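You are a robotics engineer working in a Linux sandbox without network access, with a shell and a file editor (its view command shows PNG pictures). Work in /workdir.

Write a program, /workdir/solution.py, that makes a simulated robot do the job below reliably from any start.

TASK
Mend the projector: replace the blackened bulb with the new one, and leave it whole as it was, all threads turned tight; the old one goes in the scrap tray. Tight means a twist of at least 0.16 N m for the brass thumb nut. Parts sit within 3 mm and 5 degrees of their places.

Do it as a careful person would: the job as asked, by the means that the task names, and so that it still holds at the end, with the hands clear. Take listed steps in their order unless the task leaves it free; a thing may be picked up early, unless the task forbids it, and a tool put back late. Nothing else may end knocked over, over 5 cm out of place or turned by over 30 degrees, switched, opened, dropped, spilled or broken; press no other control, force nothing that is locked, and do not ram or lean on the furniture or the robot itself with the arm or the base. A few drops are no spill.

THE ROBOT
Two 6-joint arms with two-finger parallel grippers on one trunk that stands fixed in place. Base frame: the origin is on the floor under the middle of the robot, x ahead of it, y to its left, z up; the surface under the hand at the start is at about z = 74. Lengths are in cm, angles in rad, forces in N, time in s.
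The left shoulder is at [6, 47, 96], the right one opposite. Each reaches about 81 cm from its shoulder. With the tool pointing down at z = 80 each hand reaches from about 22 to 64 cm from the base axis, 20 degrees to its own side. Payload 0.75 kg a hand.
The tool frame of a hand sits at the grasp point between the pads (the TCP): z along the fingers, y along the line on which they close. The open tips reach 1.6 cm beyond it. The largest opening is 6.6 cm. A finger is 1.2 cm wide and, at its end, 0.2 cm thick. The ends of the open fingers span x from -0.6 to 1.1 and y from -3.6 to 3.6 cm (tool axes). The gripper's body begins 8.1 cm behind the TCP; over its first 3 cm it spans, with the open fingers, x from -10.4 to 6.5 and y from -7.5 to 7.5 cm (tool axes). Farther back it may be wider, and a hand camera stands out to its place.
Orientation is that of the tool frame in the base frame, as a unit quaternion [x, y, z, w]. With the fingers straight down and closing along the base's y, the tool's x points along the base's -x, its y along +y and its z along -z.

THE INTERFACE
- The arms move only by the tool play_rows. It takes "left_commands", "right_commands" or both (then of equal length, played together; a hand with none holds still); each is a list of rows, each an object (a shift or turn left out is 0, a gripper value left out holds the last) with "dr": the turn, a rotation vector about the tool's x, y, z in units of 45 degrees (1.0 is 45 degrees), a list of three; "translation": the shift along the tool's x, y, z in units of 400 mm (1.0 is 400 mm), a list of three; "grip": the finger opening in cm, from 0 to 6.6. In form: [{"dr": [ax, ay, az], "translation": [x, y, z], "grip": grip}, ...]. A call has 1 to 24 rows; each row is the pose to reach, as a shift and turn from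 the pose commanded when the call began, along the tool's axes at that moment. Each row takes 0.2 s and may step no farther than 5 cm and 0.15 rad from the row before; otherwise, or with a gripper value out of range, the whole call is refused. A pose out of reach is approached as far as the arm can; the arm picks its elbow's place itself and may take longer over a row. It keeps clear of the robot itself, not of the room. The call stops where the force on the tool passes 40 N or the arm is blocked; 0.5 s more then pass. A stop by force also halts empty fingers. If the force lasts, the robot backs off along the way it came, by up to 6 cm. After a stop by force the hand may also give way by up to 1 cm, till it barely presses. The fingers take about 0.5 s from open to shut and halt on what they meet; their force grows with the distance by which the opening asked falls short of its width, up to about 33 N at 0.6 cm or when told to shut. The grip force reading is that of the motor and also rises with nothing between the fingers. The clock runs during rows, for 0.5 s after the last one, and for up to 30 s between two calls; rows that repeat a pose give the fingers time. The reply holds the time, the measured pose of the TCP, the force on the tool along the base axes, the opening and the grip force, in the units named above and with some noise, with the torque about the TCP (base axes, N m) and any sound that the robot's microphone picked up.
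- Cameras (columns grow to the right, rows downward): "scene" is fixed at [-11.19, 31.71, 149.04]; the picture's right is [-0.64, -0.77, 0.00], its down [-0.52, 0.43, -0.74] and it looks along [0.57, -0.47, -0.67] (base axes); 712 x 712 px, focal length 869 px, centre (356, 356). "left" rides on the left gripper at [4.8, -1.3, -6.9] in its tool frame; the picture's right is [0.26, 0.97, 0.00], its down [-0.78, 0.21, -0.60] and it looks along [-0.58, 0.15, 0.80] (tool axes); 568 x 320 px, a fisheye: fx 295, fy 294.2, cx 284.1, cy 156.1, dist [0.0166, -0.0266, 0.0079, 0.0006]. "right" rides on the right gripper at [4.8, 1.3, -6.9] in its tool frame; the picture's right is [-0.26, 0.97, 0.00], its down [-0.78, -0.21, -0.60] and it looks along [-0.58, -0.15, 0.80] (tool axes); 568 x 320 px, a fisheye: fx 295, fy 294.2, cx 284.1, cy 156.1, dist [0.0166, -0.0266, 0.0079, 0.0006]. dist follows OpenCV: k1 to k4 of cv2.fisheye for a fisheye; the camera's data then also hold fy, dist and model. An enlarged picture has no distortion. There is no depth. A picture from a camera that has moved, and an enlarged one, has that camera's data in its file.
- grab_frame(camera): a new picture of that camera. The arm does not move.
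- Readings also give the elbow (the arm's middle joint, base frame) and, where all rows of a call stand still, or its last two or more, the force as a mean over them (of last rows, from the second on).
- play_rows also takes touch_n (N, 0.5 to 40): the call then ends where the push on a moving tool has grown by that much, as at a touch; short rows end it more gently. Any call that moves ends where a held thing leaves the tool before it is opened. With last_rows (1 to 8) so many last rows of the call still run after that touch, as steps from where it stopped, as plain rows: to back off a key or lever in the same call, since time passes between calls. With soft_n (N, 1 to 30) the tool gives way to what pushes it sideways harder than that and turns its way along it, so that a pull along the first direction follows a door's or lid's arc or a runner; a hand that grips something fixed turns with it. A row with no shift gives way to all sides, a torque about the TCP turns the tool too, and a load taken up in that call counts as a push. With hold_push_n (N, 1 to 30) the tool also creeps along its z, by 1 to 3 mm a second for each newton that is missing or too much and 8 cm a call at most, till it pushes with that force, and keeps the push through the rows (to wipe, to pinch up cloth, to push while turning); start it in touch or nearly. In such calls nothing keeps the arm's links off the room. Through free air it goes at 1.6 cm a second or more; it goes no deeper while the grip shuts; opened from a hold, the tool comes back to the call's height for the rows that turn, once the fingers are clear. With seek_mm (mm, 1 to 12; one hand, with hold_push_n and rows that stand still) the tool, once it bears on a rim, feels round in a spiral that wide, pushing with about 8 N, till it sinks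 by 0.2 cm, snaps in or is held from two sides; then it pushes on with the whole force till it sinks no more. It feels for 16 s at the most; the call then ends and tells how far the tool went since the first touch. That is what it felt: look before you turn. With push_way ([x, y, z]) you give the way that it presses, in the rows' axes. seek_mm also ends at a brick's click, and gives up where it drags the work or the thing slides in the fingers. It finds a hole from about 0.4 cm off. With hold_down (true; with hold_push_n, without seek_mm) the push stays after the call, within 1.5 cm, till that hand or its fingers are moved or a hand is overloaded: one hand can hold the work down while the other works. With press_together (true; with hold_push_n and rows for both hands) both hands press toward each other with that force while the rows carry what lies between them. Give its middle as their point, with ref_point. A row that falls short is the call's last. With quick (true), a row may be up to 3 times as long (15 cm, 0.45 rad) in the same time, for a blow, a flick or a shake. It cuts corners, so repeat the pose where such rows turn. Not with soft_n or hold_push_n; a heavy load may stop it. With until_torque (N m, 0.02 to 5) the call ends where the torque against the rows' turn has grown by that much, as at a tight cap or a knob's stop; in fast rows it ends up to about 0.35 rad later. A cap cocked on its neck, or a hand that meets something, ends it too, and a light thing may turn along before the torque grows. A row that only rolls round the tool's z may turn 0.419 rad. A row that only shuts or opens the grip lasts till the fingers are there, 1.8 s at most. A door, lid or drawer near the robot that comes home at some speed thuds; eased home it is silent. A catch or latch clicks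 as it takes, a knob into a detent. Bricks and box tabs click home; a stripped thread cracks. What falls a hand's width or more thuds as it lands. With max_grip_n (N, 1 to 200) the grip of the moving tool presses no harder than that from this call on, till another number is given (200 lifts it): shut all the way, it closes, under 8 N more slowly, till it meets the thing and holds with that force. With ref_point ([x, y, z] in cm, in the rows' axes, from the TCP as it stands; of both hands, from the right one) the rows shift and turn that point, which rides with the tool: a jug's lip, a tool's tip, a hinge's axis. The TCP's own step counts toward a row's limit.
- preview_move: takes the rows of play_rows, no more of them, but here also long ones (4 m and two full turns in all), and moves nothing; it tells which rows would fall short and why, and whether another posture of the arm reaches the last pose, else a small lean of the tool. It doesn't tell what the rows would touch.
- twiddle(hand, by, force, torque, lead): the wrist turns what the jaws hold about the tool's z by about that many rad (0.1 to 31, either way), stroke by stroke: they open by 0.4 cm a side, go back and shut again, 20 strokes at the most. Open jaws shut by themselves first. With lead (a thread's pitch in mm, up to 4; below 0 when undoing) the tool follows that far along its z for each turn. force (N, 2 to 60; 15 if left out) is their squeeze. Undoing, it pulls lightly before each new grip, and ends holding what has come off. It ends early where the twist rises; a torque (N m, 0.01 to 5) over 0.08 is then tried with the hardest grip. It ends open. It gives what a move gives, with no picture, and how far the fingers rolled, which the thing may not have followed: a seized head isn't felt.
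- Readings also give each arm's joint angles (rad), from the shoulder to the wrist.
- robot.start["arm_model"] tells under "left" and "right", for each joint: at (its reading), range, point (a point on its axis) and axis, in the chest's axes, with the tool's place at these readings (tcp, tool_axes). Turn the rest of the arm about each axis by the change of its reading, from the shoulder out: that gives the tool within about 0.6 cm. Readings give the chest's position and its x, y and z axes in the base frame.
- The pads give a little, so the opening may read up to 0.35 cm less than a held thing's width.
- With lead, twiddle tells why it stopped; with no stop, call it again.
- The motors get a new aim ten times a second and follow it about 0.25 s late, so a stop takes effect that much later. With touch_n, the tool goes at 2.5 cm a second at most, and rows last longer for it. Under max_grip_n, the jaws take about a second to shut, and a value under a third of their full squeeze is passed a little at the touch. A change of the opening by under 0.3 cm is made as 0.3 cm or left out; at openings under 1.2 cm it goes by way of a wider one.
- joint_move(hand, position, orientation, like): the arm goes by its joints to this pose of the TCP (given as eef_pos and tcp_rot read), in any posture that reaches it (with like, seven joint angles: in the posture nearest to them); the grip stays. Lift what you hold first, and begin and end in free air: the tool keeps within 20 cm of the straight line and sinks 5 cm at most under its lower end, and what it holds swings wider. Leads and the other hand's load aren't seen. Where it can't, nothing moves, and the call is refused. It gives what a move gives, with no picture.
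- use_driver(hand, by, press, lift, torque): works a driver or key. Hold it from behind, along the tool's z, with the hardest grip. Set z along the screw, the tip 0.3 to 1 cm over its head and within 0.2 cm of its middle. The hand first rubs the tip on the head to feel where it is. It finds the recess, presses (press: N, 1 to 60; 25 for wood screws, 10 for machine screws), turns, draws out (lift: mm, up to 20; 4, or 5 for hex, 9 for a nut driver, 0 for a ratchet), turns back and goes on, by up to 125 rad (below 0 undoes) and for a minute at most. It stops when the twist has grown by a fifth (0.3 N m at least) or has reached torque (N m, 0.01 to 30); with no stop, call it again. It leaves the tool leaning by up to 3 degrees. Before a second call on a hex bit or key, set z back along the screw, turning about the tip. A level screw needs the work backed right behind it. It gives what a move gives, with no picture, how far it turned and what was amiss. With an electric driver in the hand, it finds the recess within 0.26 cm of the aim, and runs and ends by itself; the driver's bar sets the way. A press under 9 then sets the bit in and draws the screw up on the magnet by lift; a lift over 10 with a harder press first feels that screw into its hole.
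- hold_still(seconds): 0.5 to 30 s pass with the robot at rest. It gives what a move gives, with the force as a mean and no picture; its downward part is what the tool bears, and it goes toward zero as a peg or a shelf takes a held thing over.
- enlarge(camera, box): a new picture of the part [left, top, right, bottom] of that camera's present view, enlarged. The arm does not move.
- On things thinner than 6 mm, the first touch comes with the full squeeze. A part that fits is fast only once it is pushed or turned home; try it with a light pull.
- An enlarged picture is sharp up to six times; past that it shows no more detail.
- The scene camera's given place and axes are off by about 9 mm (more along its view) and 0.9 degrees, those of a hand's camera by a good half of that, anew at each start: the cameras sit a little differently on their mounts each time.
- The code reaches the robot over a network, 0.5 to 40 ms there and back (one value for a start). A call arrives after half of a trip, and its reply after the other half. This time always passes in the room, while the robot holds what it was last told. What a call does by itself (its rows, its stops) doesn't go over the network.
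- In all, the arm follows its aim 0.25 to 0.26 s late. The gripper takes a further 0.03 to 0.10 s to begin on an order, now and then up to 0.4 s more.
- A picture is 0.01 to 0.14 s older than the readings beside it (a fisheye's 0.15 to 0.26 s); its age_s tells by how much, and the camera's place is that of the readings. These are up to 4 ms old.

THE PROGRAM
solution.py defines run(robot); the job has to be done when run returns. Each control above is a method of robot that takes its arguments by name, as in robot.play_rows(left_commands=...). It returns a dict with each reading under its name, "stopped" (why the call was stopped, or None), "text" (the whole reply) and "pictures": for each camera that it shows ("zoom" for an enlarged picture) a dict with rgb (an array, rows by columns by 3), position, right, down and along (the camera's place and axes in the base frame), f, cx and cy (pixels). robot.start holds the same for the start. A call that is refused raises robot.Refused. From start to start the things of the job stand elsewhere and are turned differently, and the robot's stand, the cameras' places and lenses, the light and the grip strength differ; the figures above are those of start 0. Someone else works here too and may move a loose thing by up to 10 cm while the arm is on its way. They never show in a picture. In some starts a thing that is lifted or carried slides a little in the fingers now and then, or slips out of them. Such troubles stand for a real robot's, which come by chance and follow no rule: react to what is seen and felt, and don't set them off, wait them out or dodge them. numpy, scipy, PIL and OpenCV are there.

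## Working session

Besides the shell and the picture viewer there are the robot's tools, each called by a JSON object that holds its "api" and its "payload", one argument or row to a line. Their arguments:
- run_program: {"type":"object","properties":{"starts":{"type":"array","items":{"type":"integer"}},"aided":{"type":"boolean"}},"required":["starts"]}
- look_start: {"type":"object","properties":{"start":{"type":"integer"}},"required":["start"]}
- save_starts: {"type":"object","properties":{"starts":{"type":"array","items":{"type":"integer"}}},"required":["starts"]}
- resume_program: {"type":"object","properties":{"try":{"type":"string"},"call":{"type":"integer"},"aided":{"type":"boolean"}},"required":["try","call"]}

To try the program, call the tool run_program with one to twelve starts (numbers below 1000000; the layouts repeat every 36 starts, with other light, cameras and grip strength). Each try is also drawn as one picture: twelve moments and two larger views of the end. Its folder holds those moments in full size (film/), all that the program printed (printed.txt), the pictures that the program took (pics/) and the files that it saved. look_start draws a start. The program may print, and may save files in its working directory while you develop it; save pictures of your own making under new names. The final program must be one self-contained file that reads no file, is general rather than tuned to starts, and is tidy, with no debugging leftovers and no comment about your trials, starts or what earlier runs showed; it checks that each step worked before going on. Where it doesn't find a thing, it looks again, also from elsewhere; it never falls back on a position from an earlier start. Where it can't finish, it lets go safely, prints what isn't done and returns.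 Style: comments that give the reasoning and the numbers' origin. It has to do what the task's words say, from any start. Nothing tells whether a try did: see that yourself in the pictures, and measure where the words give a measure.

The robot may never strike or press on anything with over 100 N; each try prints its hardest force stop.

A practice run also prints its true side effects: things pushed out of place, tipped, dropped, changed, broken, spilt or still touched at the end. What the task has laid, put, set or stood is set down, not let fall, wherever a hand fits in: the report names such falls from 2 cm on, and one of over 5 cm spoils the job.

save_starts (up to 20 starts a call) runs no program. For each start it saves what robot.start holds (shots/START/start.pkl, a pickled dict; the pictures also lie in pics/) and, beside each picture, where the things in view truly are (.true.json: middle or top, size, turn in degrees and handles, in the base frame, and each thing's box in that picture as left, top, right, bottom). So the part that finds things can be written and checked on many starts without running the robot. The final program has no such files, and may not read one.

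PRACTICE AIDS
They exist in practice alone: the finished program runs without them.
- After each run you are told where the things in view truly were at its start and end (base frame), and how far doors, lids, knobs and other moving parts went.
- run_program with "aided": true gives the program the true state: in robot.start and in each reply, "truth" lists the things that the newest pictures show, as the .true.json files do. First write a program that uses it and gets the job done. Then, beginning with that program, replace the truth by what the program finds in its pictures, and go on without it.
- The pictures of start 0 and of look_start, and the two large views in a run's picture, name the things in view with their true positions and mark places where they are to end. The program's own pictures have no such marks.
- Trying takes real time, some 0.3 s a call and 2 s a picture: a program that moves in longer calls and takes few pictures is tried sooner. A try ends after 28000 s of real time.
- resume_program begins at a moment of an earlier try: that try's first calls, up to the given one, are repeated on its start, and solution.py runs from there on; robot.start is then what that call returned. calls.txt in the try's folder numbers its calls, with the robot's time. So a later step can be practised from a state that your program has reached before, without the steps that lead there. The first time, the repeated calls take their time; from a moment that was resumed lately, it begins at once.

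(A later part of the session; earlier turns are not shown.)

```bash
cd /workdir; cat src/c_things.py src/d_room.py
```

```text
# ------------------------------------------------------------------ the things

TABLE, BOARD = 74.0, 75.0  # heights of the table and of the lap board on it
BOARD_SPAN = (-9.5, 9.5, -22.6, 39.4)
SOCKET = shift(0, 4.3, 0)  # in the projector's frame, whose origin is the stud's foot, on the lamp plate
FURNITURE = [box(-40, 60, -70, 90, 60, TABLE), box(*BOARD_SPAN, TABLE, BOARD),
             box(-2.5, 2.5, -12.2, -7.2, BOARD, 76.8)]  # the last is the wooden block
# The leaflet, 26.5 cm high, stands anywhere behind this plane, which leans back by 20 degrees as it does.
LEAFLET = placed(pose(turn(EY * 20 * DEG), (0, 0, TABLE)), [box(0, 40, -60, 60, -1, 28.5)])
STAND = box(-30, 19, -70, 70, 0, 83.5)  # the robot's own, in the base frame


def floor_under(x, y):
    x0, x1, y0, y1 = BOARD_SPAN
    return BOARD if x0 < x < x1 and y0 < y < y1 else TABLE


def louvre_edges():
    """Six slots of 4 x 0.3 cm, 0.8 apart. Their short ends count double, as they alone tell x."""
    parts = []
    for y, s in itertools.product(2.4 + 0.8 * np.arange(6), (-1, 1)):
        parts.append(line((-2, y + 0.15 * s, 0), (2, y + 0.15 * s, 0), 0.45, s * EY, LIGHT))
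        parts += [line((2 * s, y - 0.15, 0), (2 * s, y + 0.15, 0), 0.3, s * EX, LIGHT, 0.1)] * 2
    return np.vstack(parts)


COVER_TOP = np.vstack([louvre_edges(), box_outline(-2.9, 2.9, -2, 7.6, 0, 0, EZ, ANY, 0.45), circle(0.43, 0, LIGHT)])


def projector_edges(eye):
    over = apply(inv(SOCKET), eye)
    socket = np.vstack([cylinder_outline(1.75, 0, 0.5, over, -LIGHT), circle(0.8, 1.5, LIGHT, 0.25)])
    return np.vstack([box_outline(-4.8, 4.8, -3, 22.7, -5, -0.6, eye, WARM, 0.9, bevel=0.6, trim=0.8),
                      box_outline(-2.5, 2.5, -1.6, 7.05, -0.6, 0, eye, ANY, 0.6), moved(SOCKET, socket),
                      flanks(0.3, 3, 10, eye, ANY, 0.5)])


def nut_edges(eye):
    return cylinder_outline(1.3, 0, 1.5, eye, -YELLOW, 0.2)


def glass_edges(eye):
    top = circle(2.15, 0, ANY)
    return np.vstack([cylinder_outline(2.15, -8.6, 0, eye, -GREEN), top[facing(top, eye)], circle(0.68, 0, ANY, 0.25)])


def bulb_edges(eye, tint):
    """The brass base and collar, the glass with the given tint, and its round tip."""
    centre, sight = EZ * 2.55, unit(eye - EZ * 2.55)
    u = unit(np.cross(sight, EZ + 1e-3))
    a = np.linspace(0, 2 * np.pi, 26, endpoint=False)[:, None]
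    out = np.cos(a) * u + np.sin(a) * np.cross(sight, u)
    dip = 1.25 / np.linalg.norm(eye - centre)  # seen from near, a ball's outline lies toward the eye
    dome = samples(centre + 1.25 * (out * np.sqrt(1 - dip ** 2) + dip * sight), np.cross(sight, out), out, tint)
    seam = circle(1.15, -1.85, -YELLOW, 0.3, 10)
    return np.vstack([flanks(0.75, -3.8, -2.4, eye, -YELLOW, 0.2), rim(0.75, -3.8, -1, eye, -YELLOW, 0.2),
                      flanks(1.1, -2.4, -1.85, eye, -YELLOW, 0.15), seam[facing(seam, eye)],
                      flanks(1.25, -1.7, 2.55, eye, tint), dome[dome[:, 2] > 2.55]])


def tray_edges(eye):
    return box_outline(-3.75, 3.75, -5.75, 5.75, 0, 2.2, eye, -RED, 0.5, trim=0.9)


class Thing:
    """A rigid thing. It stands by itself, sits on the projector or is held by an arm (its parent)."""

    def __init__(self, name, parts, edges, gap, foot=0.0, symmetry=0, seat=None, lift=0.0, squeeze=0):
        self.name, self.parts, self.edges = name, parts, edges
        self.gap = gap  # about half the width of its finest marks
        self.foot = foot  # how far its origin lies above what it stands on
        self.symmetry = symmetry  # the turn after which it looks the same again; 0 if round
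        self.seat, self.lift = seat, lift  # its pose on the projector, and how far it must rise to come free
        self.squeeze = squeeze  # N
        # The spread of its pose at rest; what is left of an arm's faults makes it seem tilted and raised.
        self.spread = np.array([0.4 * DEG, 0.4 * DEG, 5 * DEG, 0.5, 0.5, 0.15])
        self.points = np.vstack([fill(part, 1.0) for part in parts])
        self.parent, self.local, self.grasp = None, None, None
        self.lost = True  # it has to be searched for

    @property
    def T(self):
        return self.local if self.parent is None else self.parent.T @ self.local

    def set(self, T, parent=None):
        self.parent, self.local, self.lost = parent, T if parent is None else inv(parent.T) @ T, False

    def resting(self, x, y, yaw):
        return yawed(yaw, (x, y, floor_under(x, y) + self.foot))

    def yaw(self, T):
        return heading(T[:3, 0])


class Bulb(Thing):
    """7.6 x 2.5 cm, with the origin in its middle and z toward the tip. It rests lying."""

    def __init__(self, name, tint):
        parts = [cylinder(0.75, -3.8, -2.4), cylinder(1.1, -2.4, -1.85), cylinder(1.25, -1.85, 2.6), cylinder(0.75, 2.6, 3.55)]
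        super().__init__(name, parts, lambda eye: bulb_edges(eye, tint), gap=0.3, foot=1.25, symmetry=2 * np.pi,
                         seat=SOCKET @ shift(0, 0, 4.1), lift=3.0, squeeze=20)

    @staticmethod
    def lying(x, y, floor, yaw, rise=0.0):
        """With the tip toward yaw and raised by the angle rise, just touching the floor."""
        height = max(radius * np.cos(rise) - z * np.sin(rise) for radius, z in ((0.75, -3.8), (1.25, -1.85), (1.25, 2.55)))
        return pose(turn(EZ * yaw) @ turn(EY * (np.pi / 2 - rise)), (x, y, floor + height))

    def resting(self, x, y, yaw):
        # With its middle just beyond the board's long edge, it slopes from that edge down to the table.
        outward, beyond = np.sign(x) * np.cos(yaw), abs(x) - BOARD_SPAN[1]
        slope = np.arcsin((BOARD - TABLE) / (2.5 + beyond / abs(outward))) if 0.2 < beyond < 3 * abs(outward) else 0
        return self.lying(x, y, floor_under(x - 0.2 * np.sign(x), y), yaw, -np.sign(outward) * slope)

    def yaw(self, T):
        return heading(T[:3, 2])


def make_things():
    body = [box(-4.8, 4.8, -3, 22.7, -5, -1.2), box(-4.3, 4.3, -2.5, 22.2, -1.2, -0.6),  # the base, rounded on top
            box(-2.5, 2.5, -1.6, 7.05, -0.6, 0), cylinder(0.3, 0, 10.2),  # lamp plate and stud
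            *placed(SOCKET, [cylinder(1.75, 0, 0.5), cylinder(1.25, 0.5, 1.5)]),
            box(-3.2, 3.2, 9.8, 18, -0.6, 8), box(-6.5, 6.5, 13.3, 14.7, 2, 8.2), box(-2.4, 2.4, 18, 22.7, 2, 7)]  # the optics
    projector = Thing("projector", body, projector_edges, gap=0.4, foot=5.0, symmetry=2 * np.pi)
    # The cover's origin is its hole, the glass's the middle of its top, the nut's and the tray's that of their feet.
    cover = Thing("cover", [box(-2.9, 2.9, -2, 7.6, -9.8, 0)], lambda eye: COVER_TOP, gap=0.15, foot=9.8, symmetry=2 * np.pi,
                  seat=shift(0, 0, 9.2), lift=11.8, squeeze=25)
    nut = Thing("nut", [cylinder(1.3, 0, 1.5)], nut_edges, gap=0.3, seat=cover.seat, lift=2.2, squeeze=12)
    glass = Thing("heat glass", [cylinder(2.15, -8.6, 0)], glass_edges, gap=0.4, foot=8.6,
                  seat=SOCKET @ shift(0, 0, 8.6), lift=9.2, squeeze=14)
    walls = [box(-3.75, 3.75, s * 5.5 - 0.25, s * 5.5 + 0.25, 0, 2.2) for s in (-1, 1)]
    walls += [box(s * 3.5 - 0.25, s * 3.5 + 0.25, -5.75, 5.75, 0, 2.2) for s in (-1, 1)]
    tray = Thing("tray", walls + [box(-3.75, 3.75, -5.75, 5.75, 0, 0.4)], tray_edges, gap=0.45, symmetry=np.pi)
    return projector, cover, nut, glass, Bulb("old bulb", LIGHT), Bulb("new bulb", WARM), tray


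# ------------------------------------------------------------------ the room

def grid(half, step):
    """Level shifts of up to half cm either way."""
    axis = np.arange(-round(half / step), round(half / step) + 1) * step
    return np.array(list(itertools.product(axis, axis, [0.0])))


def tinted(edges):
    return edges[edges[:, 9:].any(1)]


def thinned(edges, most):
    return edges[np.linspace(0, len(edges) - 1, min(most, len(edges))).astype(int)]


class Room:
    """What is known of the things and the arms: finds things in pictures and moves the arms among them."""

    def __init__(self, robot):
        self.link = Link(robot)
        self.arms = self.link.arms = [Arm(self.link, side) for side in ("left", "right")]
        self.things = make_things()
        self.projector, self.cover, self.nut, self.glass, self.old, self.new, self.tray = self.things
        self.projector.set(self.projector.resting(0, 0, 0))
        for thing in (self.cover, self.nut, self.glass, self.old):
            thing.set(self.projector.T @ thing.seat, self.projector)
        self.leaflet_x = 11.5  # its foot leaves the board 2 cm of room
        self.pressing = None  # the arm that holds the projector down

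    def other(self, arm):
        return self.arms[arm is self.arms[0]]

    def load(self, arm):
        return next((thing for thing in self.things if thing.parent is arm), None)

    def parts(self, skip=()):
        return FURNITURE + [part for thing in self.things if thing.local is not None and thing not in skip
                            for part in placed(thing.T, thing.parts)]

    def obstacles(self, *skip):
        return Solids(self.parts(skip) + placed(shift(self.leaflet_x), LEAFLET) + placed(self.arms[0].base, [STAND]))

    # Seeing.

    def look(self, arm, opening=None):
        """A picture from a hand, with the other arm masked. An empty hand first goes to the opening."""
        if opening and self.load(arm) is None and abs(arm.width - opening) > 0.3:
            arm.grip(opening)
        view, other = arm.look(), self.other(arm)
        centres, radii, _ = other.balls(other.q, other.width)
        mask, ahead = view.mask.astype(np.uint8), apply(inv(view.T), centres)
        sizes = (radii + 0.7) * view.f[0] / np.linalg.norm(ahead, axis=1)
        for uv, size in zip(view.project(centres)[ahead[:, 2] > 0], sizes[ahead[:, 2] > 0]):
            cv2.circle(mask, (int(uv[0]), int(uv[1])), int(size), 1, -1)
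        view.mask = mask > 0
        return view

    def visible(self, thing, T, eye):
        """The edge samples of a thing at T, and of all that sits on it, that nothing hides from the eye."""
        group = {thing: np.eye(4), **{t: t.local for t in self.things if t.parent is thing}}
        parts = self.parts(group) + [part for t, at in group.items() for part in placed(T @ at, t.parts)]
        # In its socket the blackened bulb does not stand out against the lamp plate.
        edges = np.vstack([moved(at, t.edges(apply(inv(T @ at), eye))) for t, at in group.items() if t is thing or t is not self.old])
        return edges[~Solids(parts).hide(apply(T, edges[:, :3]), eye)]

    def fit(self, thing, view, start, sigma, reach, frame=np.eye(4)):
        """Fits a thing whose edges are within reach cm of where start puts them; start and sigma are
        in the given frame. The fit is sure if most of what should show does, with the right tints."""
        eye = view.T[:3, 3]
        pixels = view.f[0] / np.linalg.norm(eye - (frame @ start)[:3, 3])  # to the cm
        reach = max(3.0, reach * pixels)
        # The models hold to about half a millimetre.
        fit = fit_pose(lambda X: [(view, self.visible(thing, frame @ X, eye), lambda Y: inv(frame @ Y) @ view.T)],
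                       start, sigma, (reach, 0.5 * reach + 1, 2), np.clip(0.05 * pixels, 0.9, 1.4))
        fit.T = frame @ fit.T
        edges = tinted(moved(fit.T, self.visible(thing, fit.T, eye)))
        edges = edges[view.shows(view.project(edges[:, :3]))]
        fit.score = contrast(view, edges, view.T, np.zeros((1, 3)), min(thing.gap, 3 / pixels))[0]
        fit.sure = fit.good >= 20 and fit.share > 0.5 and fit.score > 0.5
        return fit

    def match(self, thing, view, start, half, sigma):
        """Fits a thing that is within half cm of start, from the three likeliest places."""
        moves, eye, guesses = grid(half, 0.1), view.T[:3, 3], []
        fine = max(0.13, 1.8 * np.linalg.norm(eye - start[:3, 3]) / view.f[0])
        for yaw in np.array([0, -0.6, 0.6] if thing.symmetry else [0]) * sigma[2]:
            T = nudge(start, np.r_[EZ * yaw, 0, 0, 0])
            edges = thinned(moved(T, self.visible(thing, T, eye)), 150)
            score = sum(contrast(view, edges, view.T, moves, gap) for gap in (fine, thing.gap))
            score -= 0.05 * np.linalg.norm(moves, axis=1)
            for _ in range(2):
                move = moves[score.argmax()]
                guesses.append((score.max(), shift(*move) @ T))
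                score[np.linalg.norm(moves - move, axis=1) < 0.25] -= 2
        guesses.sort(key=lambda guess: -guess[0])
        return max((self.fit(thing, view, T, sigma, 0.15) for _, T in guesses[:3]), key=lambda fit: fit.good * fit.score)

    def levelled(self, thing, T):
        """The pose in which a thing that is about at T would rest; a bulb may lie in the tray."""
        T = thing.resting(T[0, 3], T[1, 3], thing.yaw(T))
        return shift(0, 0, 0.4) @ T if isinstance(thing, Bulb) and self.in_tray(T) else T

    def in_tray(self, T):
        return self.tray.local is not None and (np.abs(apply(inv(self.tray.T), T[:3, 3])[:2]) < (2.4, 4.4)).all()

    def sight(self, view, thing, half):
        """Places a thing anew from a picture, if it is within half cm of where it was. Tells whether it is."""
        if thing.parent is None:
            fit = self.match(thing, view, self.levelled(thing, thing.T), half, thing.spread)
            if fit.sure:
                thing.set(fit.T)
            return fit.sure
        if not self.sight(view, self.projector, half):
            return False
        # What sits on the projector has a millimetre or so of play there.
        if thing is not self.old:
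            fit = self.fit(thing, view, thing.T, np.array([0.3 * DEG, 0.3 * DEG, 1.5 * DEG, 0.08, 0.08, 0.1]), 0.15)
            if fit.sure:
                thing.set(fit.T, self.projector)
        return True

    def sight_load(self, arm):
        """Places what a hand holds anew from a picture. Tells whether it was seen there."""
        thing, view, tool = self.load(arm), self.look(arm), arm.T
        # The pads leave it free to swing about their line, and to slide, mostly downward.
        sigma = np.array([0.7 * DEG, 4 * DEG, 1.2 * DEG, 0.3, 0.06, 0.3])
        guesses = [inv(tool) @ shift(0, 0, -drop) @ thing.T for drop in np.arange(0, 2.1, 0.25)]
        fits = []
        for guess in guesses:
            fits.append(self.fit(thing, view, guess, sigma, 0.2, tool))
            if fits[0].sure and fits[0].share > 0.7:
                break
        fit = max(fits, key=lambda fit: fit.good * fit.score)
        if fit.sure:
            thing.set(fit.T, arm)
        return fit.sure

    def sweep(self, thing, view, starts, half):
        """For each start, the best of the places within half cm, hidden or not, with its score; the best first."""
        moves, ranked = grid(half, 1.2 * thing.gap), []
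        for T in starts:
            edges = thinned(tinted(moved(T, thing.edges(apply(inv(T), view.T[:3, 3])))), 37)
            if view.shows(view.project(edges[:, :3])).mean() > 0.2:
                score = contrast(view, edges, view.T, moves, thing.gap)
                ranked.append((score.max(), shift(*moves[score.argmax()]) @ T))
        return sorted(ranked, key=lambda entry: -entry[0])

    def search(self, view, thing, centre):
        """Looks for a thing at rest, turned any way, within 14 cm of a point. Tells whether it was found."""
        step = thing.gap / 0.4 * 18 * DEG
        yaws = np.arange(0, thing.symmetry, step) if thing.symmetry else [0]
        starts = [thing.resting(*(centre + tile)[:2], yaw) for tile in grid(12, 4) for yaw in yaws]
        fits = [self.match(thing, view, self.levelled(thing, T), 1.0, thing.spread * [1, 1, 2, 1, 1, 1])
                for _, T in self.sweep(thing, view, starts, 2.0)[:6]]
        # Out of so many places a wrong one may fit by chance, so more is asked here.
        whole = len(thing.edges(np.array([20.0, 0, 20])))
        fits = [fit for fit in fits if fit.sure and fit.score > 0.65 and fit.good > 0.4 * whole]
        if fits:
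            thing.set(max(fits, key=lambda fit: fit.score * fit.good).T)
            self.leaflet_x = max(self.leaflet_x, thing.T[0, 3] + 3.5)
        return bool(fits)

    def find(self, thing):
        """Looks for a loose thing round its last place, then all over the board, from several sides."""
        last = np.array([0, -10, BOARD]) if thing.local is None else np.r_[thing.T[:2, 3], BOARD]
        places = [np.array([x, y, BOARD]) for x in (-9, 9) for y in (-18, -6, 8, 21, 33)]
        for point in [last] + sorted(places, key=lambda p: np.linalg.norm(p - last)) + [last]:
            arms = sorted(self.arms, key=lambda arm: np.linalg.norm(arm.shoulder - point) + 10 * (self.load(arm) is not None))
            for swing in (0, 80 * DEG, -80 * DEG)[:3 if point is last else 1]:
                arm = next((arm for arm in arms if self.look_at(arm, point + EZ * thing.foot, 17, swing)), None)
                if arm and self.search(self.look(arm, OPEN), thing, point):
                    return
        raise Trouble(f"the {thing.name} is nowhere to be seen")

    def vantage(self, arm, point, distance, yaw, sideways=0.0, room=2.5):
        """A pose that has the point distance cm ahead of the tool, in the part of the picture that the
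        fingers leave free. The tool leans toward its shoulder as far as it must to get there."""
        home, load = heading(arm.shoulder - point), self.load(arm)
        solids, sights = self.obstacles(load), Solids(self.parts([load]))
        for lean in np.arange(0, 61, 6) * DEG:
            T = pose(tipped(home, lean) @ tipped(home + np.pi / 2, sideways) @ tool_down(yaw), point)
            T = T @ shift(0.43 * distance - 2, 0, -distance)
            q = arm.posture(T)
            if q is not None and arm.slack(q) > 0.1 and self.clearance(arm, q, arm.width, solids, load) > room:
                return None if sights.hide((point + 2.5 * EZ)[None], (T @ arm.mount)[:3, 3])[0] else T
        return None

    def look_at(self, arm, point, distance, swing=0.0):
        """Brings the camera to see a point, looking about away from the shoulder plus swing. Tells whether it can."""
        for more in np.array([0, 40, -40, 80, -80, 130, -130]) * DEG:
            T = self.vantage(arm, point, distance, heading(point - arm.shoulder) + swing + more)
            if T is not None:
                self.rest(self.other(arm))
                self.travel(arm, T)
                return True
        return False

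    # Calibration.

    def place_camera(self, view, half):
        """The camera's true pose from the cover's louvres, which are within half cm of where they should be."""
        cover = self.cover
        starts = [shift(*(tile + EZ * z)) @ cover.T @ shift(0, 4.4) @ yawed(a * DEG) @ shift(0, -4.4)
                  for tile in grid(half - 3, 6) for z in (-1.6, 0, 1.6) for a in (-7, 0, 7)]
        board = box_outline(*BOARD_SPAN, BOARD, BOARD, EZ * 100, ANY, 1.0)
        sights = Solids(self.parts())

        def fit(edges, T, tilt, reaches):
            return fit_pose(lambda X: [(view, edges[~sights.hide(edges[:, :3], X[:3, 3])], lambda Y: Y)],
                            T, [tilt] * 3 + [3] * 3, reaches)

        # The slots repeat, so the places one slot on either side are tried as well.
        slots, top = moved(cover.T, louvre_edges()), moved(cover.T, COVER_TOP)
        guesses = [shift(0, dy) @ cover.T @ inv(T) @ view.T for _, T in self.sweep(cover, view, starts, 3)[:2] for dy in (0, -0.8, 0.8)]
        fits = [fit(top, fit(slots, T, 0.02, (2.5, 2)).T, 0.1, (3, 2, 1.5)) for T in guesses]
        best = max(fits, key=lambda f: f.good, default=Fit(view.T))
        return fit(np.vstack([top, board]), best.T, 0.1, (4, 3, 2, 1.5)) if best.good > 90 and best.share > 0.75 else None

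    def calibrate(self, arm, half):
        """Learns an arm's faults from pictures of the cover in different postures. Tells whether it worked."""
        point = apply(self.cover.T, (0, 3, 0))
        ways = [(0, 0, 13), (65, 0, 10), (125, 25, 10), (-65, -25, 10), (-125, 0, 8), (0, 30, 8),
                (30, -30, 13), (-30, 10, 15), (95, -10, 13), (-95, 15, 13)]
        for swing, sideways, distance in ways:
            T = self.vantage(arm, point, distance, heading(point - arm.shoulder) + swing * DEG, sideways * DEG, 4.0)
            if T is None:
                continue
            self.travel(arm, T)
            if arm.mount_measured or arm.measure_mount():
                camera = self.place_camera(arm.look(), 3 if arm.sightings else half)
                if camera:
                    arm.learn(camera)
            if len(arm.sightings) >= 6:
                break
        return len(arm.sightings) >= 4

    def survey(self):
        """Finds the projector with the left hand's camera and calibrates both arms on it."""
        left, right = self.arms
        # Nothing on the table is over 100.5 cm high, so these first moves need no map.
        right.move(self.rest_pose(right), 12)
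        for x, y in ((43, 6), (43, 18), (43, -6), (35, 6), (51, 6)):
            # The world is first taken to lie where the hand is about to look.
            left.base = shift(-x, 3 - y)
            T = left.base @ pose(tipped(110 * DEG, 20 * DEG) @ tool_down(-45 * DEG), (x, y, 89.2)) @ shift(5, 0, -16)
            left.move(T, 12)
            camera = (left.mount_measured or left.measure_mount()) and self.place_camera(left.look(), 15)
            if camera:
                left.learn(camera)
                break
        else:
            raise Trouble("the projector is nowhere to be seen")
        if not self.calibrate(left, 3):
            raise Trouble("the left arm could not be calibrated")
        self.rest(left)
        right.base = shift(*left.base[:2, 3])
        if not self.calibrate(right, 9):
            raise Trouble("the right arm could not be calibrated")

    # Moving.

    def clearance(self, arm, q, width, solids, load=None, other=None):
        """The least distance of an arm, with its load, from the solids, the other arm's balls and itself."""
        centres, radii, T = arm.balls(q, width)
        # The bracket can fold back onto the forearm.
        gaps = [(solids.distance(centres) - radii).min(), cdist(centres[radii == BODY_BALL], centres[-9:-3]).min() - 3.5]
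        if load:
            gaps.append(solids.distance(apply(T @ load.local, load.points)).min())
        if other:
            gaps.append((cdist(centres, other[0]) - radii[:, None] - other[1]).min())
        return min(gaps)

    def travel(self, arm, T):
        """Goes to T by the joints, raising the shoulder on the way as far as needed to keep clear."""
        goal = arm.posture(T)
        goal = None if goal is None else arm.solve(T, goal)
        if goal is None:
            raise Trouble(f"the {arm.side} arm cannot reach {np.round(T[:3, 3], 1)}")
        other, load = self.other(arm), self.load(arm)
        scene = (arm.width, self.obstacles(load), load, other.balls(other.q, other.width))
        first, last = self.clearance(arm, arm.q, *scene), self.clearance(arm, goal, *scene)
        up, options = -np.eye(6)[1], []
        for a, b in sorted(itertools.product((0, 0.1, 0.22, 0.4, 0.65), repeat=2), key=sum):
            postures, gone = arm.rows([arm.q, arm.q + a * up, goal + b * up, goal])
            # At speed the arm cuts corners by a centimetre or so; near the ends it is slow.
            needed = np.minimum(2.0, np.minimum(first + 0.2 * gone, last + 0.2 * (gone[-1] - gone)) - 0.25)
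            options.append((min(self.clearance(arm, q, *scene) - need for q, need in zip(postures, needed)), postures))
            if options[-1][0] >= 0:
                break
        spare, postures = max(options, key=lambda option: option[0])
        if spare < -1.0:
            raise Trouble(f"the {arm.side} arm has no free way to {np.round(T[:3, 3], 1)}")
        arm.follow(postures)
        if np.abs(arm.q - goal).max() > 0.06:
            arm.aim = arm.q.copy()
            raise Trouble(f"the {arm.side} arm fell short of {np.round(T[:3, 3], 1)}")

    def rest_pose(self, arm):
        """In front of its own shoulder and above everything."""
        return arm.base @ pose(tool_down(), (27, 1.03 * arm.points[1, 1], 106))

    def rest(self, arm):
        if arm is not self.pressing and np.linalg.norm(arm.T[:3, 3] - self.rest_pose(arm)[:3, 3]) > 5:
            self.travel(arm, self.rest_pose(arm))
```

```bash
cd /workdir; cat src/e_job.py
```

```text
# ------------------------------------------------------------------ handling

# A way to hold a thing: the tool's pose in its frame, its width between the pads, the opening
# to go round it with, and how far it reaches past the fingertips toward the hand.
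Grasp = namedtuple("Grasp", "cost T width opening depth")
Plan = namedtuple("Plan", "cost arm grasp")
FIRM = 25  # N: the most that a push fit takes
HOVER = 2.5  # cm of air under the fingers or their load before they go down
CENTRED = -np.arctan2(PAD[0], PAD[2] - WRIST[2])  # the lean that puts the wrist right over the pads' middle


def pads_at(point, yaw=0.0, lean=0.0):
    """The tool's pose with the pads' middle at a point."""
    return pose(tool_down(yaw, lean), point) @ shift(*-PAD)


def from_above(point, width, opening, depth, leans, yaws=(0,)):
    """Grasps of an upright thing whose top is at the point. A lean helps only with reach, so it costs."""
    return [Grasp(2 * i / len(leans), pads_at(point - EZ * depth, yaw * DEG, CENTRED + lean * DEG), width, opening, depth)
            for i, lean in enumerate(leans) for yaw in yaws]


def across_bulb(leans, places):
    """Grasps across a bulb, 3 mm behind the fingertips, at places (z, width) along it. Going
    down a little to one side lets a finger into a narrow gap; the bulb just rolls over to it."""
    return sorted((Grasp(abs(abs(lean) - 72) / 40 + abs(z - 0.3) / 2 + 3 * abs(side),
                         pads_at((0, side, z), 0, lean * DEG) @ shift(0, 0, 0.2), width, width + 1.0 - abs(side), 1.6)
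                   for lean in leans for z, width in places for side in (0, -0.25, 0.25)), key=lambda grasp: grasp.cost)


ON_GLASS = [(0.3, 2.5), (1.5, 2.5), (-0.9, 2.5)]
GRASPS = {"nut": from_above(EZ * 1.5, 2.6, 4.2, 1.0, (0, -3, -6, 3, 6, -12)),
          "cover": from_above(EY * 2.8, 5.8, OPEN, 3.0, (0, -12, 12, -22, -32), (-90, 90)),
          "heat glass": from_above(EZ * 0, 4.3, 6.2, 3.0, (0, -10, 10, -20, 20, -30)),
          "standing bulb": from_above(EZ * 3.8, 2.5, 4.0, 2.4, (0, -5, -10, 5, 10, -18)),
          # With the camera on the side of the tip, it is on top and sees the socket when the bulb is stood up.
          "bulb to stand": across_bulb((50, 65, 78), ON_GLASS),
          "lying bulb": across_bulb([s * a for a in (60, 75, 90, 105, 120) for s in (1, -1)], ON_GLASS + [(2.3, 2.5), (-3.1, 1.5)])}


def spins(options, step=10):
    """For (cost, pose) options of a round thing, all the poses in which it fills the same places."""
    turns = [yawed(angle * DEG) for angle in range(0, 360, step)]
    return [(cost, T @ spin) for cost, T in options for spin in turns]


def pinched(local):
    """Where a thing in the tool frame comes to lie when the fingers shut on it: midway, along the pads."""
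    axis = local[:3, 2]
    T = shift(*PAD) @ pose(turn(np.cross(axis, unit(axis * [1, 0, 1])))) @ shift(*-PAD) @ local
    return shift(0, -T[1, 3]) @ T


class Handler(Room):
    """Plans and makes the moves that take a thing and put it somewhere else."""

    def spots(self, thing, wish):
        """Free places on the board, and on the table before it, each with a cost; the best first."""
        standing = Solids(self.parts([thing])[2:])
        options = []
        for x, y in itertools.product((-14, -6.5, -3, 0, 3, 6), np.arange(-18, 37, 3)):
            for yaw in np.arange(0, thing.symmetry, 45 * DEG) if thing.symmetry else [0]:
                T = thing.resting(x, y, yaw)
                T = shift(*(T[:3, 3] - apply(T, thing.points.mean(0)))[:2]) @ T
                points = apply(T, thing.points[::3])
                low, high = points.min(0) - 0.6, points.max(0) + 0.6
                gap = standing.distance(points).min()
                if gap > 1.4 and floor_under(*low[:2]) == floor_under(*high[:2]) == floor_under(x, y):
                    options.append((0.08 * np.hypot(x - wish[0], y - wish[1]) + 2 / min(gap, 4), T))
        return sorted(options, key=lambda option: option[0])

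    def strain(self, arm, T, width, solids, force=0):
        """A cost for a pose that grows as it nears an obstacle or a joint's limit, and with
        how far the soft joints give sideways under an upright force."""
        q = arm.posture(T) if T[2, 2] < 0 and solids.distance(apply(T, finger_pair(width)[::3])).min() > 0.1 else None
        other = self.pressing and self.pressing.balls(self.pressing.q, 0)
        gap = 0 if q is None else self.clearance(arm, q, width, solids, None, other)
        if gap <= 0.1:
            return np.inf
        J = arm.jacobian(q, PAD)[3:] if force else np.zeros((3, 6))
        return 0.5 / min(gap, 2.5) + 0.04 / (arm.slack(q) + 0.02) + np.linalg.norm(J[:2] @ (J[2] * force / STIFFNESS))

    def cheapest(self, arm, thing, options, grasp, lift, limit=np.inf):
        """Of a thing's poses, the one at which an arm best comes to it, holds it and lifts it; with the cost."""
        solids, best = self.obstacles(thing), (limit, None)
        for cost, T in sorted(options, key=lambda option: option[0]):
            tool = T @ grasp.T
            force = FIRM if isinstance(thing, Bulb) and min(T[2, 2], -grasp.T[2, 2]) > 0.9 else 0
            for X, width, load in ((tool, grasp.opening, force), (shift(0, 0, lift) @ tool, grasp.width, 0),
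                                   (tool @ shift(0, 0, -grasp.depth - HOVER), grasp.opening, 0)):
                if cost < best[0]:
                    cost += self.strain(arm, X, width, solids, load)
            if cost < best[0]:
                best = (cost, T)
        return best

    def plan(self, thing, grasps, goals=None, lift=HOVER):
        """The arm and the grasp that serve best both to take a thing and to put it at one of the goals,
        coming down by lift."""
        starts = [(0.0, thing.T)] if thing is self.cover else spins([(0.0, thing.T)])
        rise = thing.lift if thing.parent is self.projector else HOVER
        best = Plan(np.inf, None, None)
        for grasp, arm in itertools.product(grasps, [arm for arm in self.arms if arm is not self.pressing]):
            cost, start = self.cheapest(arm, thing, starts, grasp, rise, best.cost - grasp.cost)
            if start is not None and goals is not None:
                held = grasp._replace(T=inv(pinched(inv(grasp.T))))
                put, goal = self.cheapest(arm, thing, goals, held, lift, best.cost - grasp.cost - cost)
                cost += np.inf if goal is None else put
            if start is not None and grasp.cost + cost < best.cost:
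                best = Plan(grasp.cost + cost, arm, grasp._replace(T=inv(thing.T) @ start @ grasp.T))
        return best

    def way_stations(self, bulb, grasps, goals, lift):
        """Places to lay a bulb from which it can be brought to one of the goals."""
        ways = [(arm, grasp) for grasp in grasps[:3] for arm in self.arms
                if self.cheapest(arm, bulb, goals, grasp, lift)[1] is not None]
        stations = []
        for cost, T in self.spots(bulb, (-6, -4))[:160]:
            onward = [self.cheapest(arm, bulb, spins([(cost + grasp.cost, T)], 180), grasp, HOVER)[0] for arm, grasp in ways]
            stations.append((min(onward, default=np.inf), T))
        return sorted((station for station in stations if station[0] < np.inf), key=lambda station: station[0])[:24]

    def tray_places(self):
        """Places for a bulb along the tray's floor, which is 6.6 x 10.6 cm."""
        x, y, z = self.tray.T[:3, 3]
        return [(abs(off) / 15, Bulb.lying(x, y, z + 0.4, self.tray.yaw(self.tray.T) + (side + off) * DEG))
                for side in (90, -90) for off in (0, -20, 20)]

    @staticmethod
    def sloping(places):
        """For a bulb that is held by its tip: the lying poses with that end raised. It then sinks by 1.6 cm at most."""
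        return [(cost + rise / 8, Bulb.lying(T[0, 3], T[1, 3], T[2, 3] - 1.25, heading(T[:3, 2]), rise * DEG))
                for cost, T in places for rise in (18, 26, 34)]

    def approach(self, plan, thing):
        """Brings the open fingers round a thing, looking twice on the way."""
        _, arm, grasp = plan
        if arm is None:
            thing.lost = thing.parent is None
            raise Trouble(f"neither hand can get at the {thing.name}")
        self.rest(self.other(arm))
        self.travel(arm, thing.T @ grasp.T @ shift(0, 0, -grasp.depth - HOVER))
        planned, near = thing.T, grasp.T @ shift(0, 0, -grasp.depth - 0.6)
        if not self.sight(self.look(arm, OPEN), thing, 2.0):
            (thing.parent or thing).lost = True
            raise Trouble(f"the {thing.name} is not where it was")
        if np.linalg.norm(between(planned, thing.T)[3:5]) > 1.3:
            raise Trouble(f"the {thing.name} is not quite where it was")
        arm.move(thing.T @ near)
        self.sight(self.look(arm, grasp.opening), thing, 0.4)
        arm.settle(thing.T @ near, across=0.07)
        short = arm.advance(thing.T @ grasp.T, 0.5)
        if short > 0.45:
            raise Trouble(f"the fingers met something {short:.1f} cm short of the {thing.name}")

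    def pinch(self, arm, thing, grasp, squeeze):
        # The pads give by up to 0.35 cm; a bulb's collar may get between them instead of its base.
        width = arm.grip(0, squeeze)
        if not grasp.width - 0.45 < width < max(grasp.width + 0.15, 2.6):
            thing.lost = thing.parent is None
            raise Trouble(f"the fingers shut to {width:.1f} cm on the {thing.name}")
        thing.grasp = grasp

    def take(self, plan, thing):
        """Grips a thing and lifts it clear."""
        self.approach(plan, thing)
        self.pinch(plan.arm, thing, plan.grasp, thing.squeeze)
        self.lift(plan.arm, thing)

    def lift(self, arm, thing):
        """Raises a gripped thing clear of its place, going higher if it slides in the fingers."""
        top = thing.T[2, 3] + (thing.lift if thing.parent is self.projector else HOVER)
        thing.parent, thing.local = arm, pinched(inv(arm.T) @ thing.T)
        for _ in range(2):
            if top - thing.T[2, 3] > 0.4:
                arm.move(shift(0, 0, top - thing.T[2, 3]) @ arm.T, 4.0, False)
                self.check_load(arm)

    def check_load(self, arm):
        thing = self.load(arm)
        if arm.width < thing.grasp.width - 0.7:
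            thing.set(thing.T)
            thing.lost = True
            raise Trouble(f"the {thing.name} slipped out of the fingers")
        # The blackened bulb does not stand out against the black fingers.
        if thing is not self.old:
            self.sight_load(arm)

    def carry(self, arm, goals, lift):
        """Carries the load to lift cm above the best of the goals, and gives that goal."""
        thing = self.load(arm)
        _, goal = self.cheapest(arm, thing, goals, thing.grasp._replace(T=inv(thing.local)), lift)
        if goal is None:
            raise Trouble(f"the {arm.side} arm cannot bring the {thing.name} to its place")
        self.rest(self.other(arm))
        self.travel(arm, shift(0, 0, lift) @ goal @ inv(thing.local))
        self.check_load(arm)
        return goal

    def let_go(self, arm, grasp):
        arm.grip(grasp.opening)
        arm.move(arm.T @ shift(0, 0, -grasp.depth - HOVER), 4.0, False)

    def set_down(self, arm, goal):
        """Lowers the load onto the floor at the goal, which it is above, and lets go."""
        thing = self.load(arm)
        arm.move(shift(0, 0, 1.5) @ goal @ inv(thing.local))
        short = arm.advance(shift(0, 0, -0.8) @ goal @ inv(thing.local)) - 0.8
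        if short > 1.3:
            raise Trouble(f"something is under the {thing.name}")
        thing.set(self.levelled(thing, thing.T))
        self.let_go(arm, thing.grasp)
        thing.lost = not self.sight(self.look(arm, OPEN), thing, 2.0)

    def insert(self, arm, goal, leeway):
        """Lowers the load into its seat, a pose on the projector, trying a little to each side where
        it catches. It is in once it is within leeway cm of the seat's height."""
        thing = self.load(arm)
        ring = [np.array([np.cos(a), np.sin(a), 0]) for a in np.arange(12) * 30 * DEG]
        for offset in [np.zeros(3)] + [0.16 * way for way in ring[::2]] + [0.3 * way for way in ring[1::2]]:
            T = shift(*offset) @ self.projector.T @ goal @ inv(thing.local)
            for height, step in ((1.9, 0.6), (-0.5, 0.25)):
                above = shift(0, 0, arm.T[2, 3] - T[2, 3]) @ T
                if above[2, 3] - T[2, 3] > height + 0.6:
                    arm.settle(above, thing.local[:3, 3])
                    if arm.advance(shift(0, 0, height) @ T, step) > 0.45:
                        break
            self.check_load(arm)
            if thing.T[2, 3] - (self.projector.T @ goal)[2, 3] < leeway:
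                thing.set(thing.T, self.projector)
                return
            arm.move(shift(0, 0, 0.9) @ arm.T, 2.0, False)
        raise Trouble(f"the {thing.name} does not go into its seat")
```

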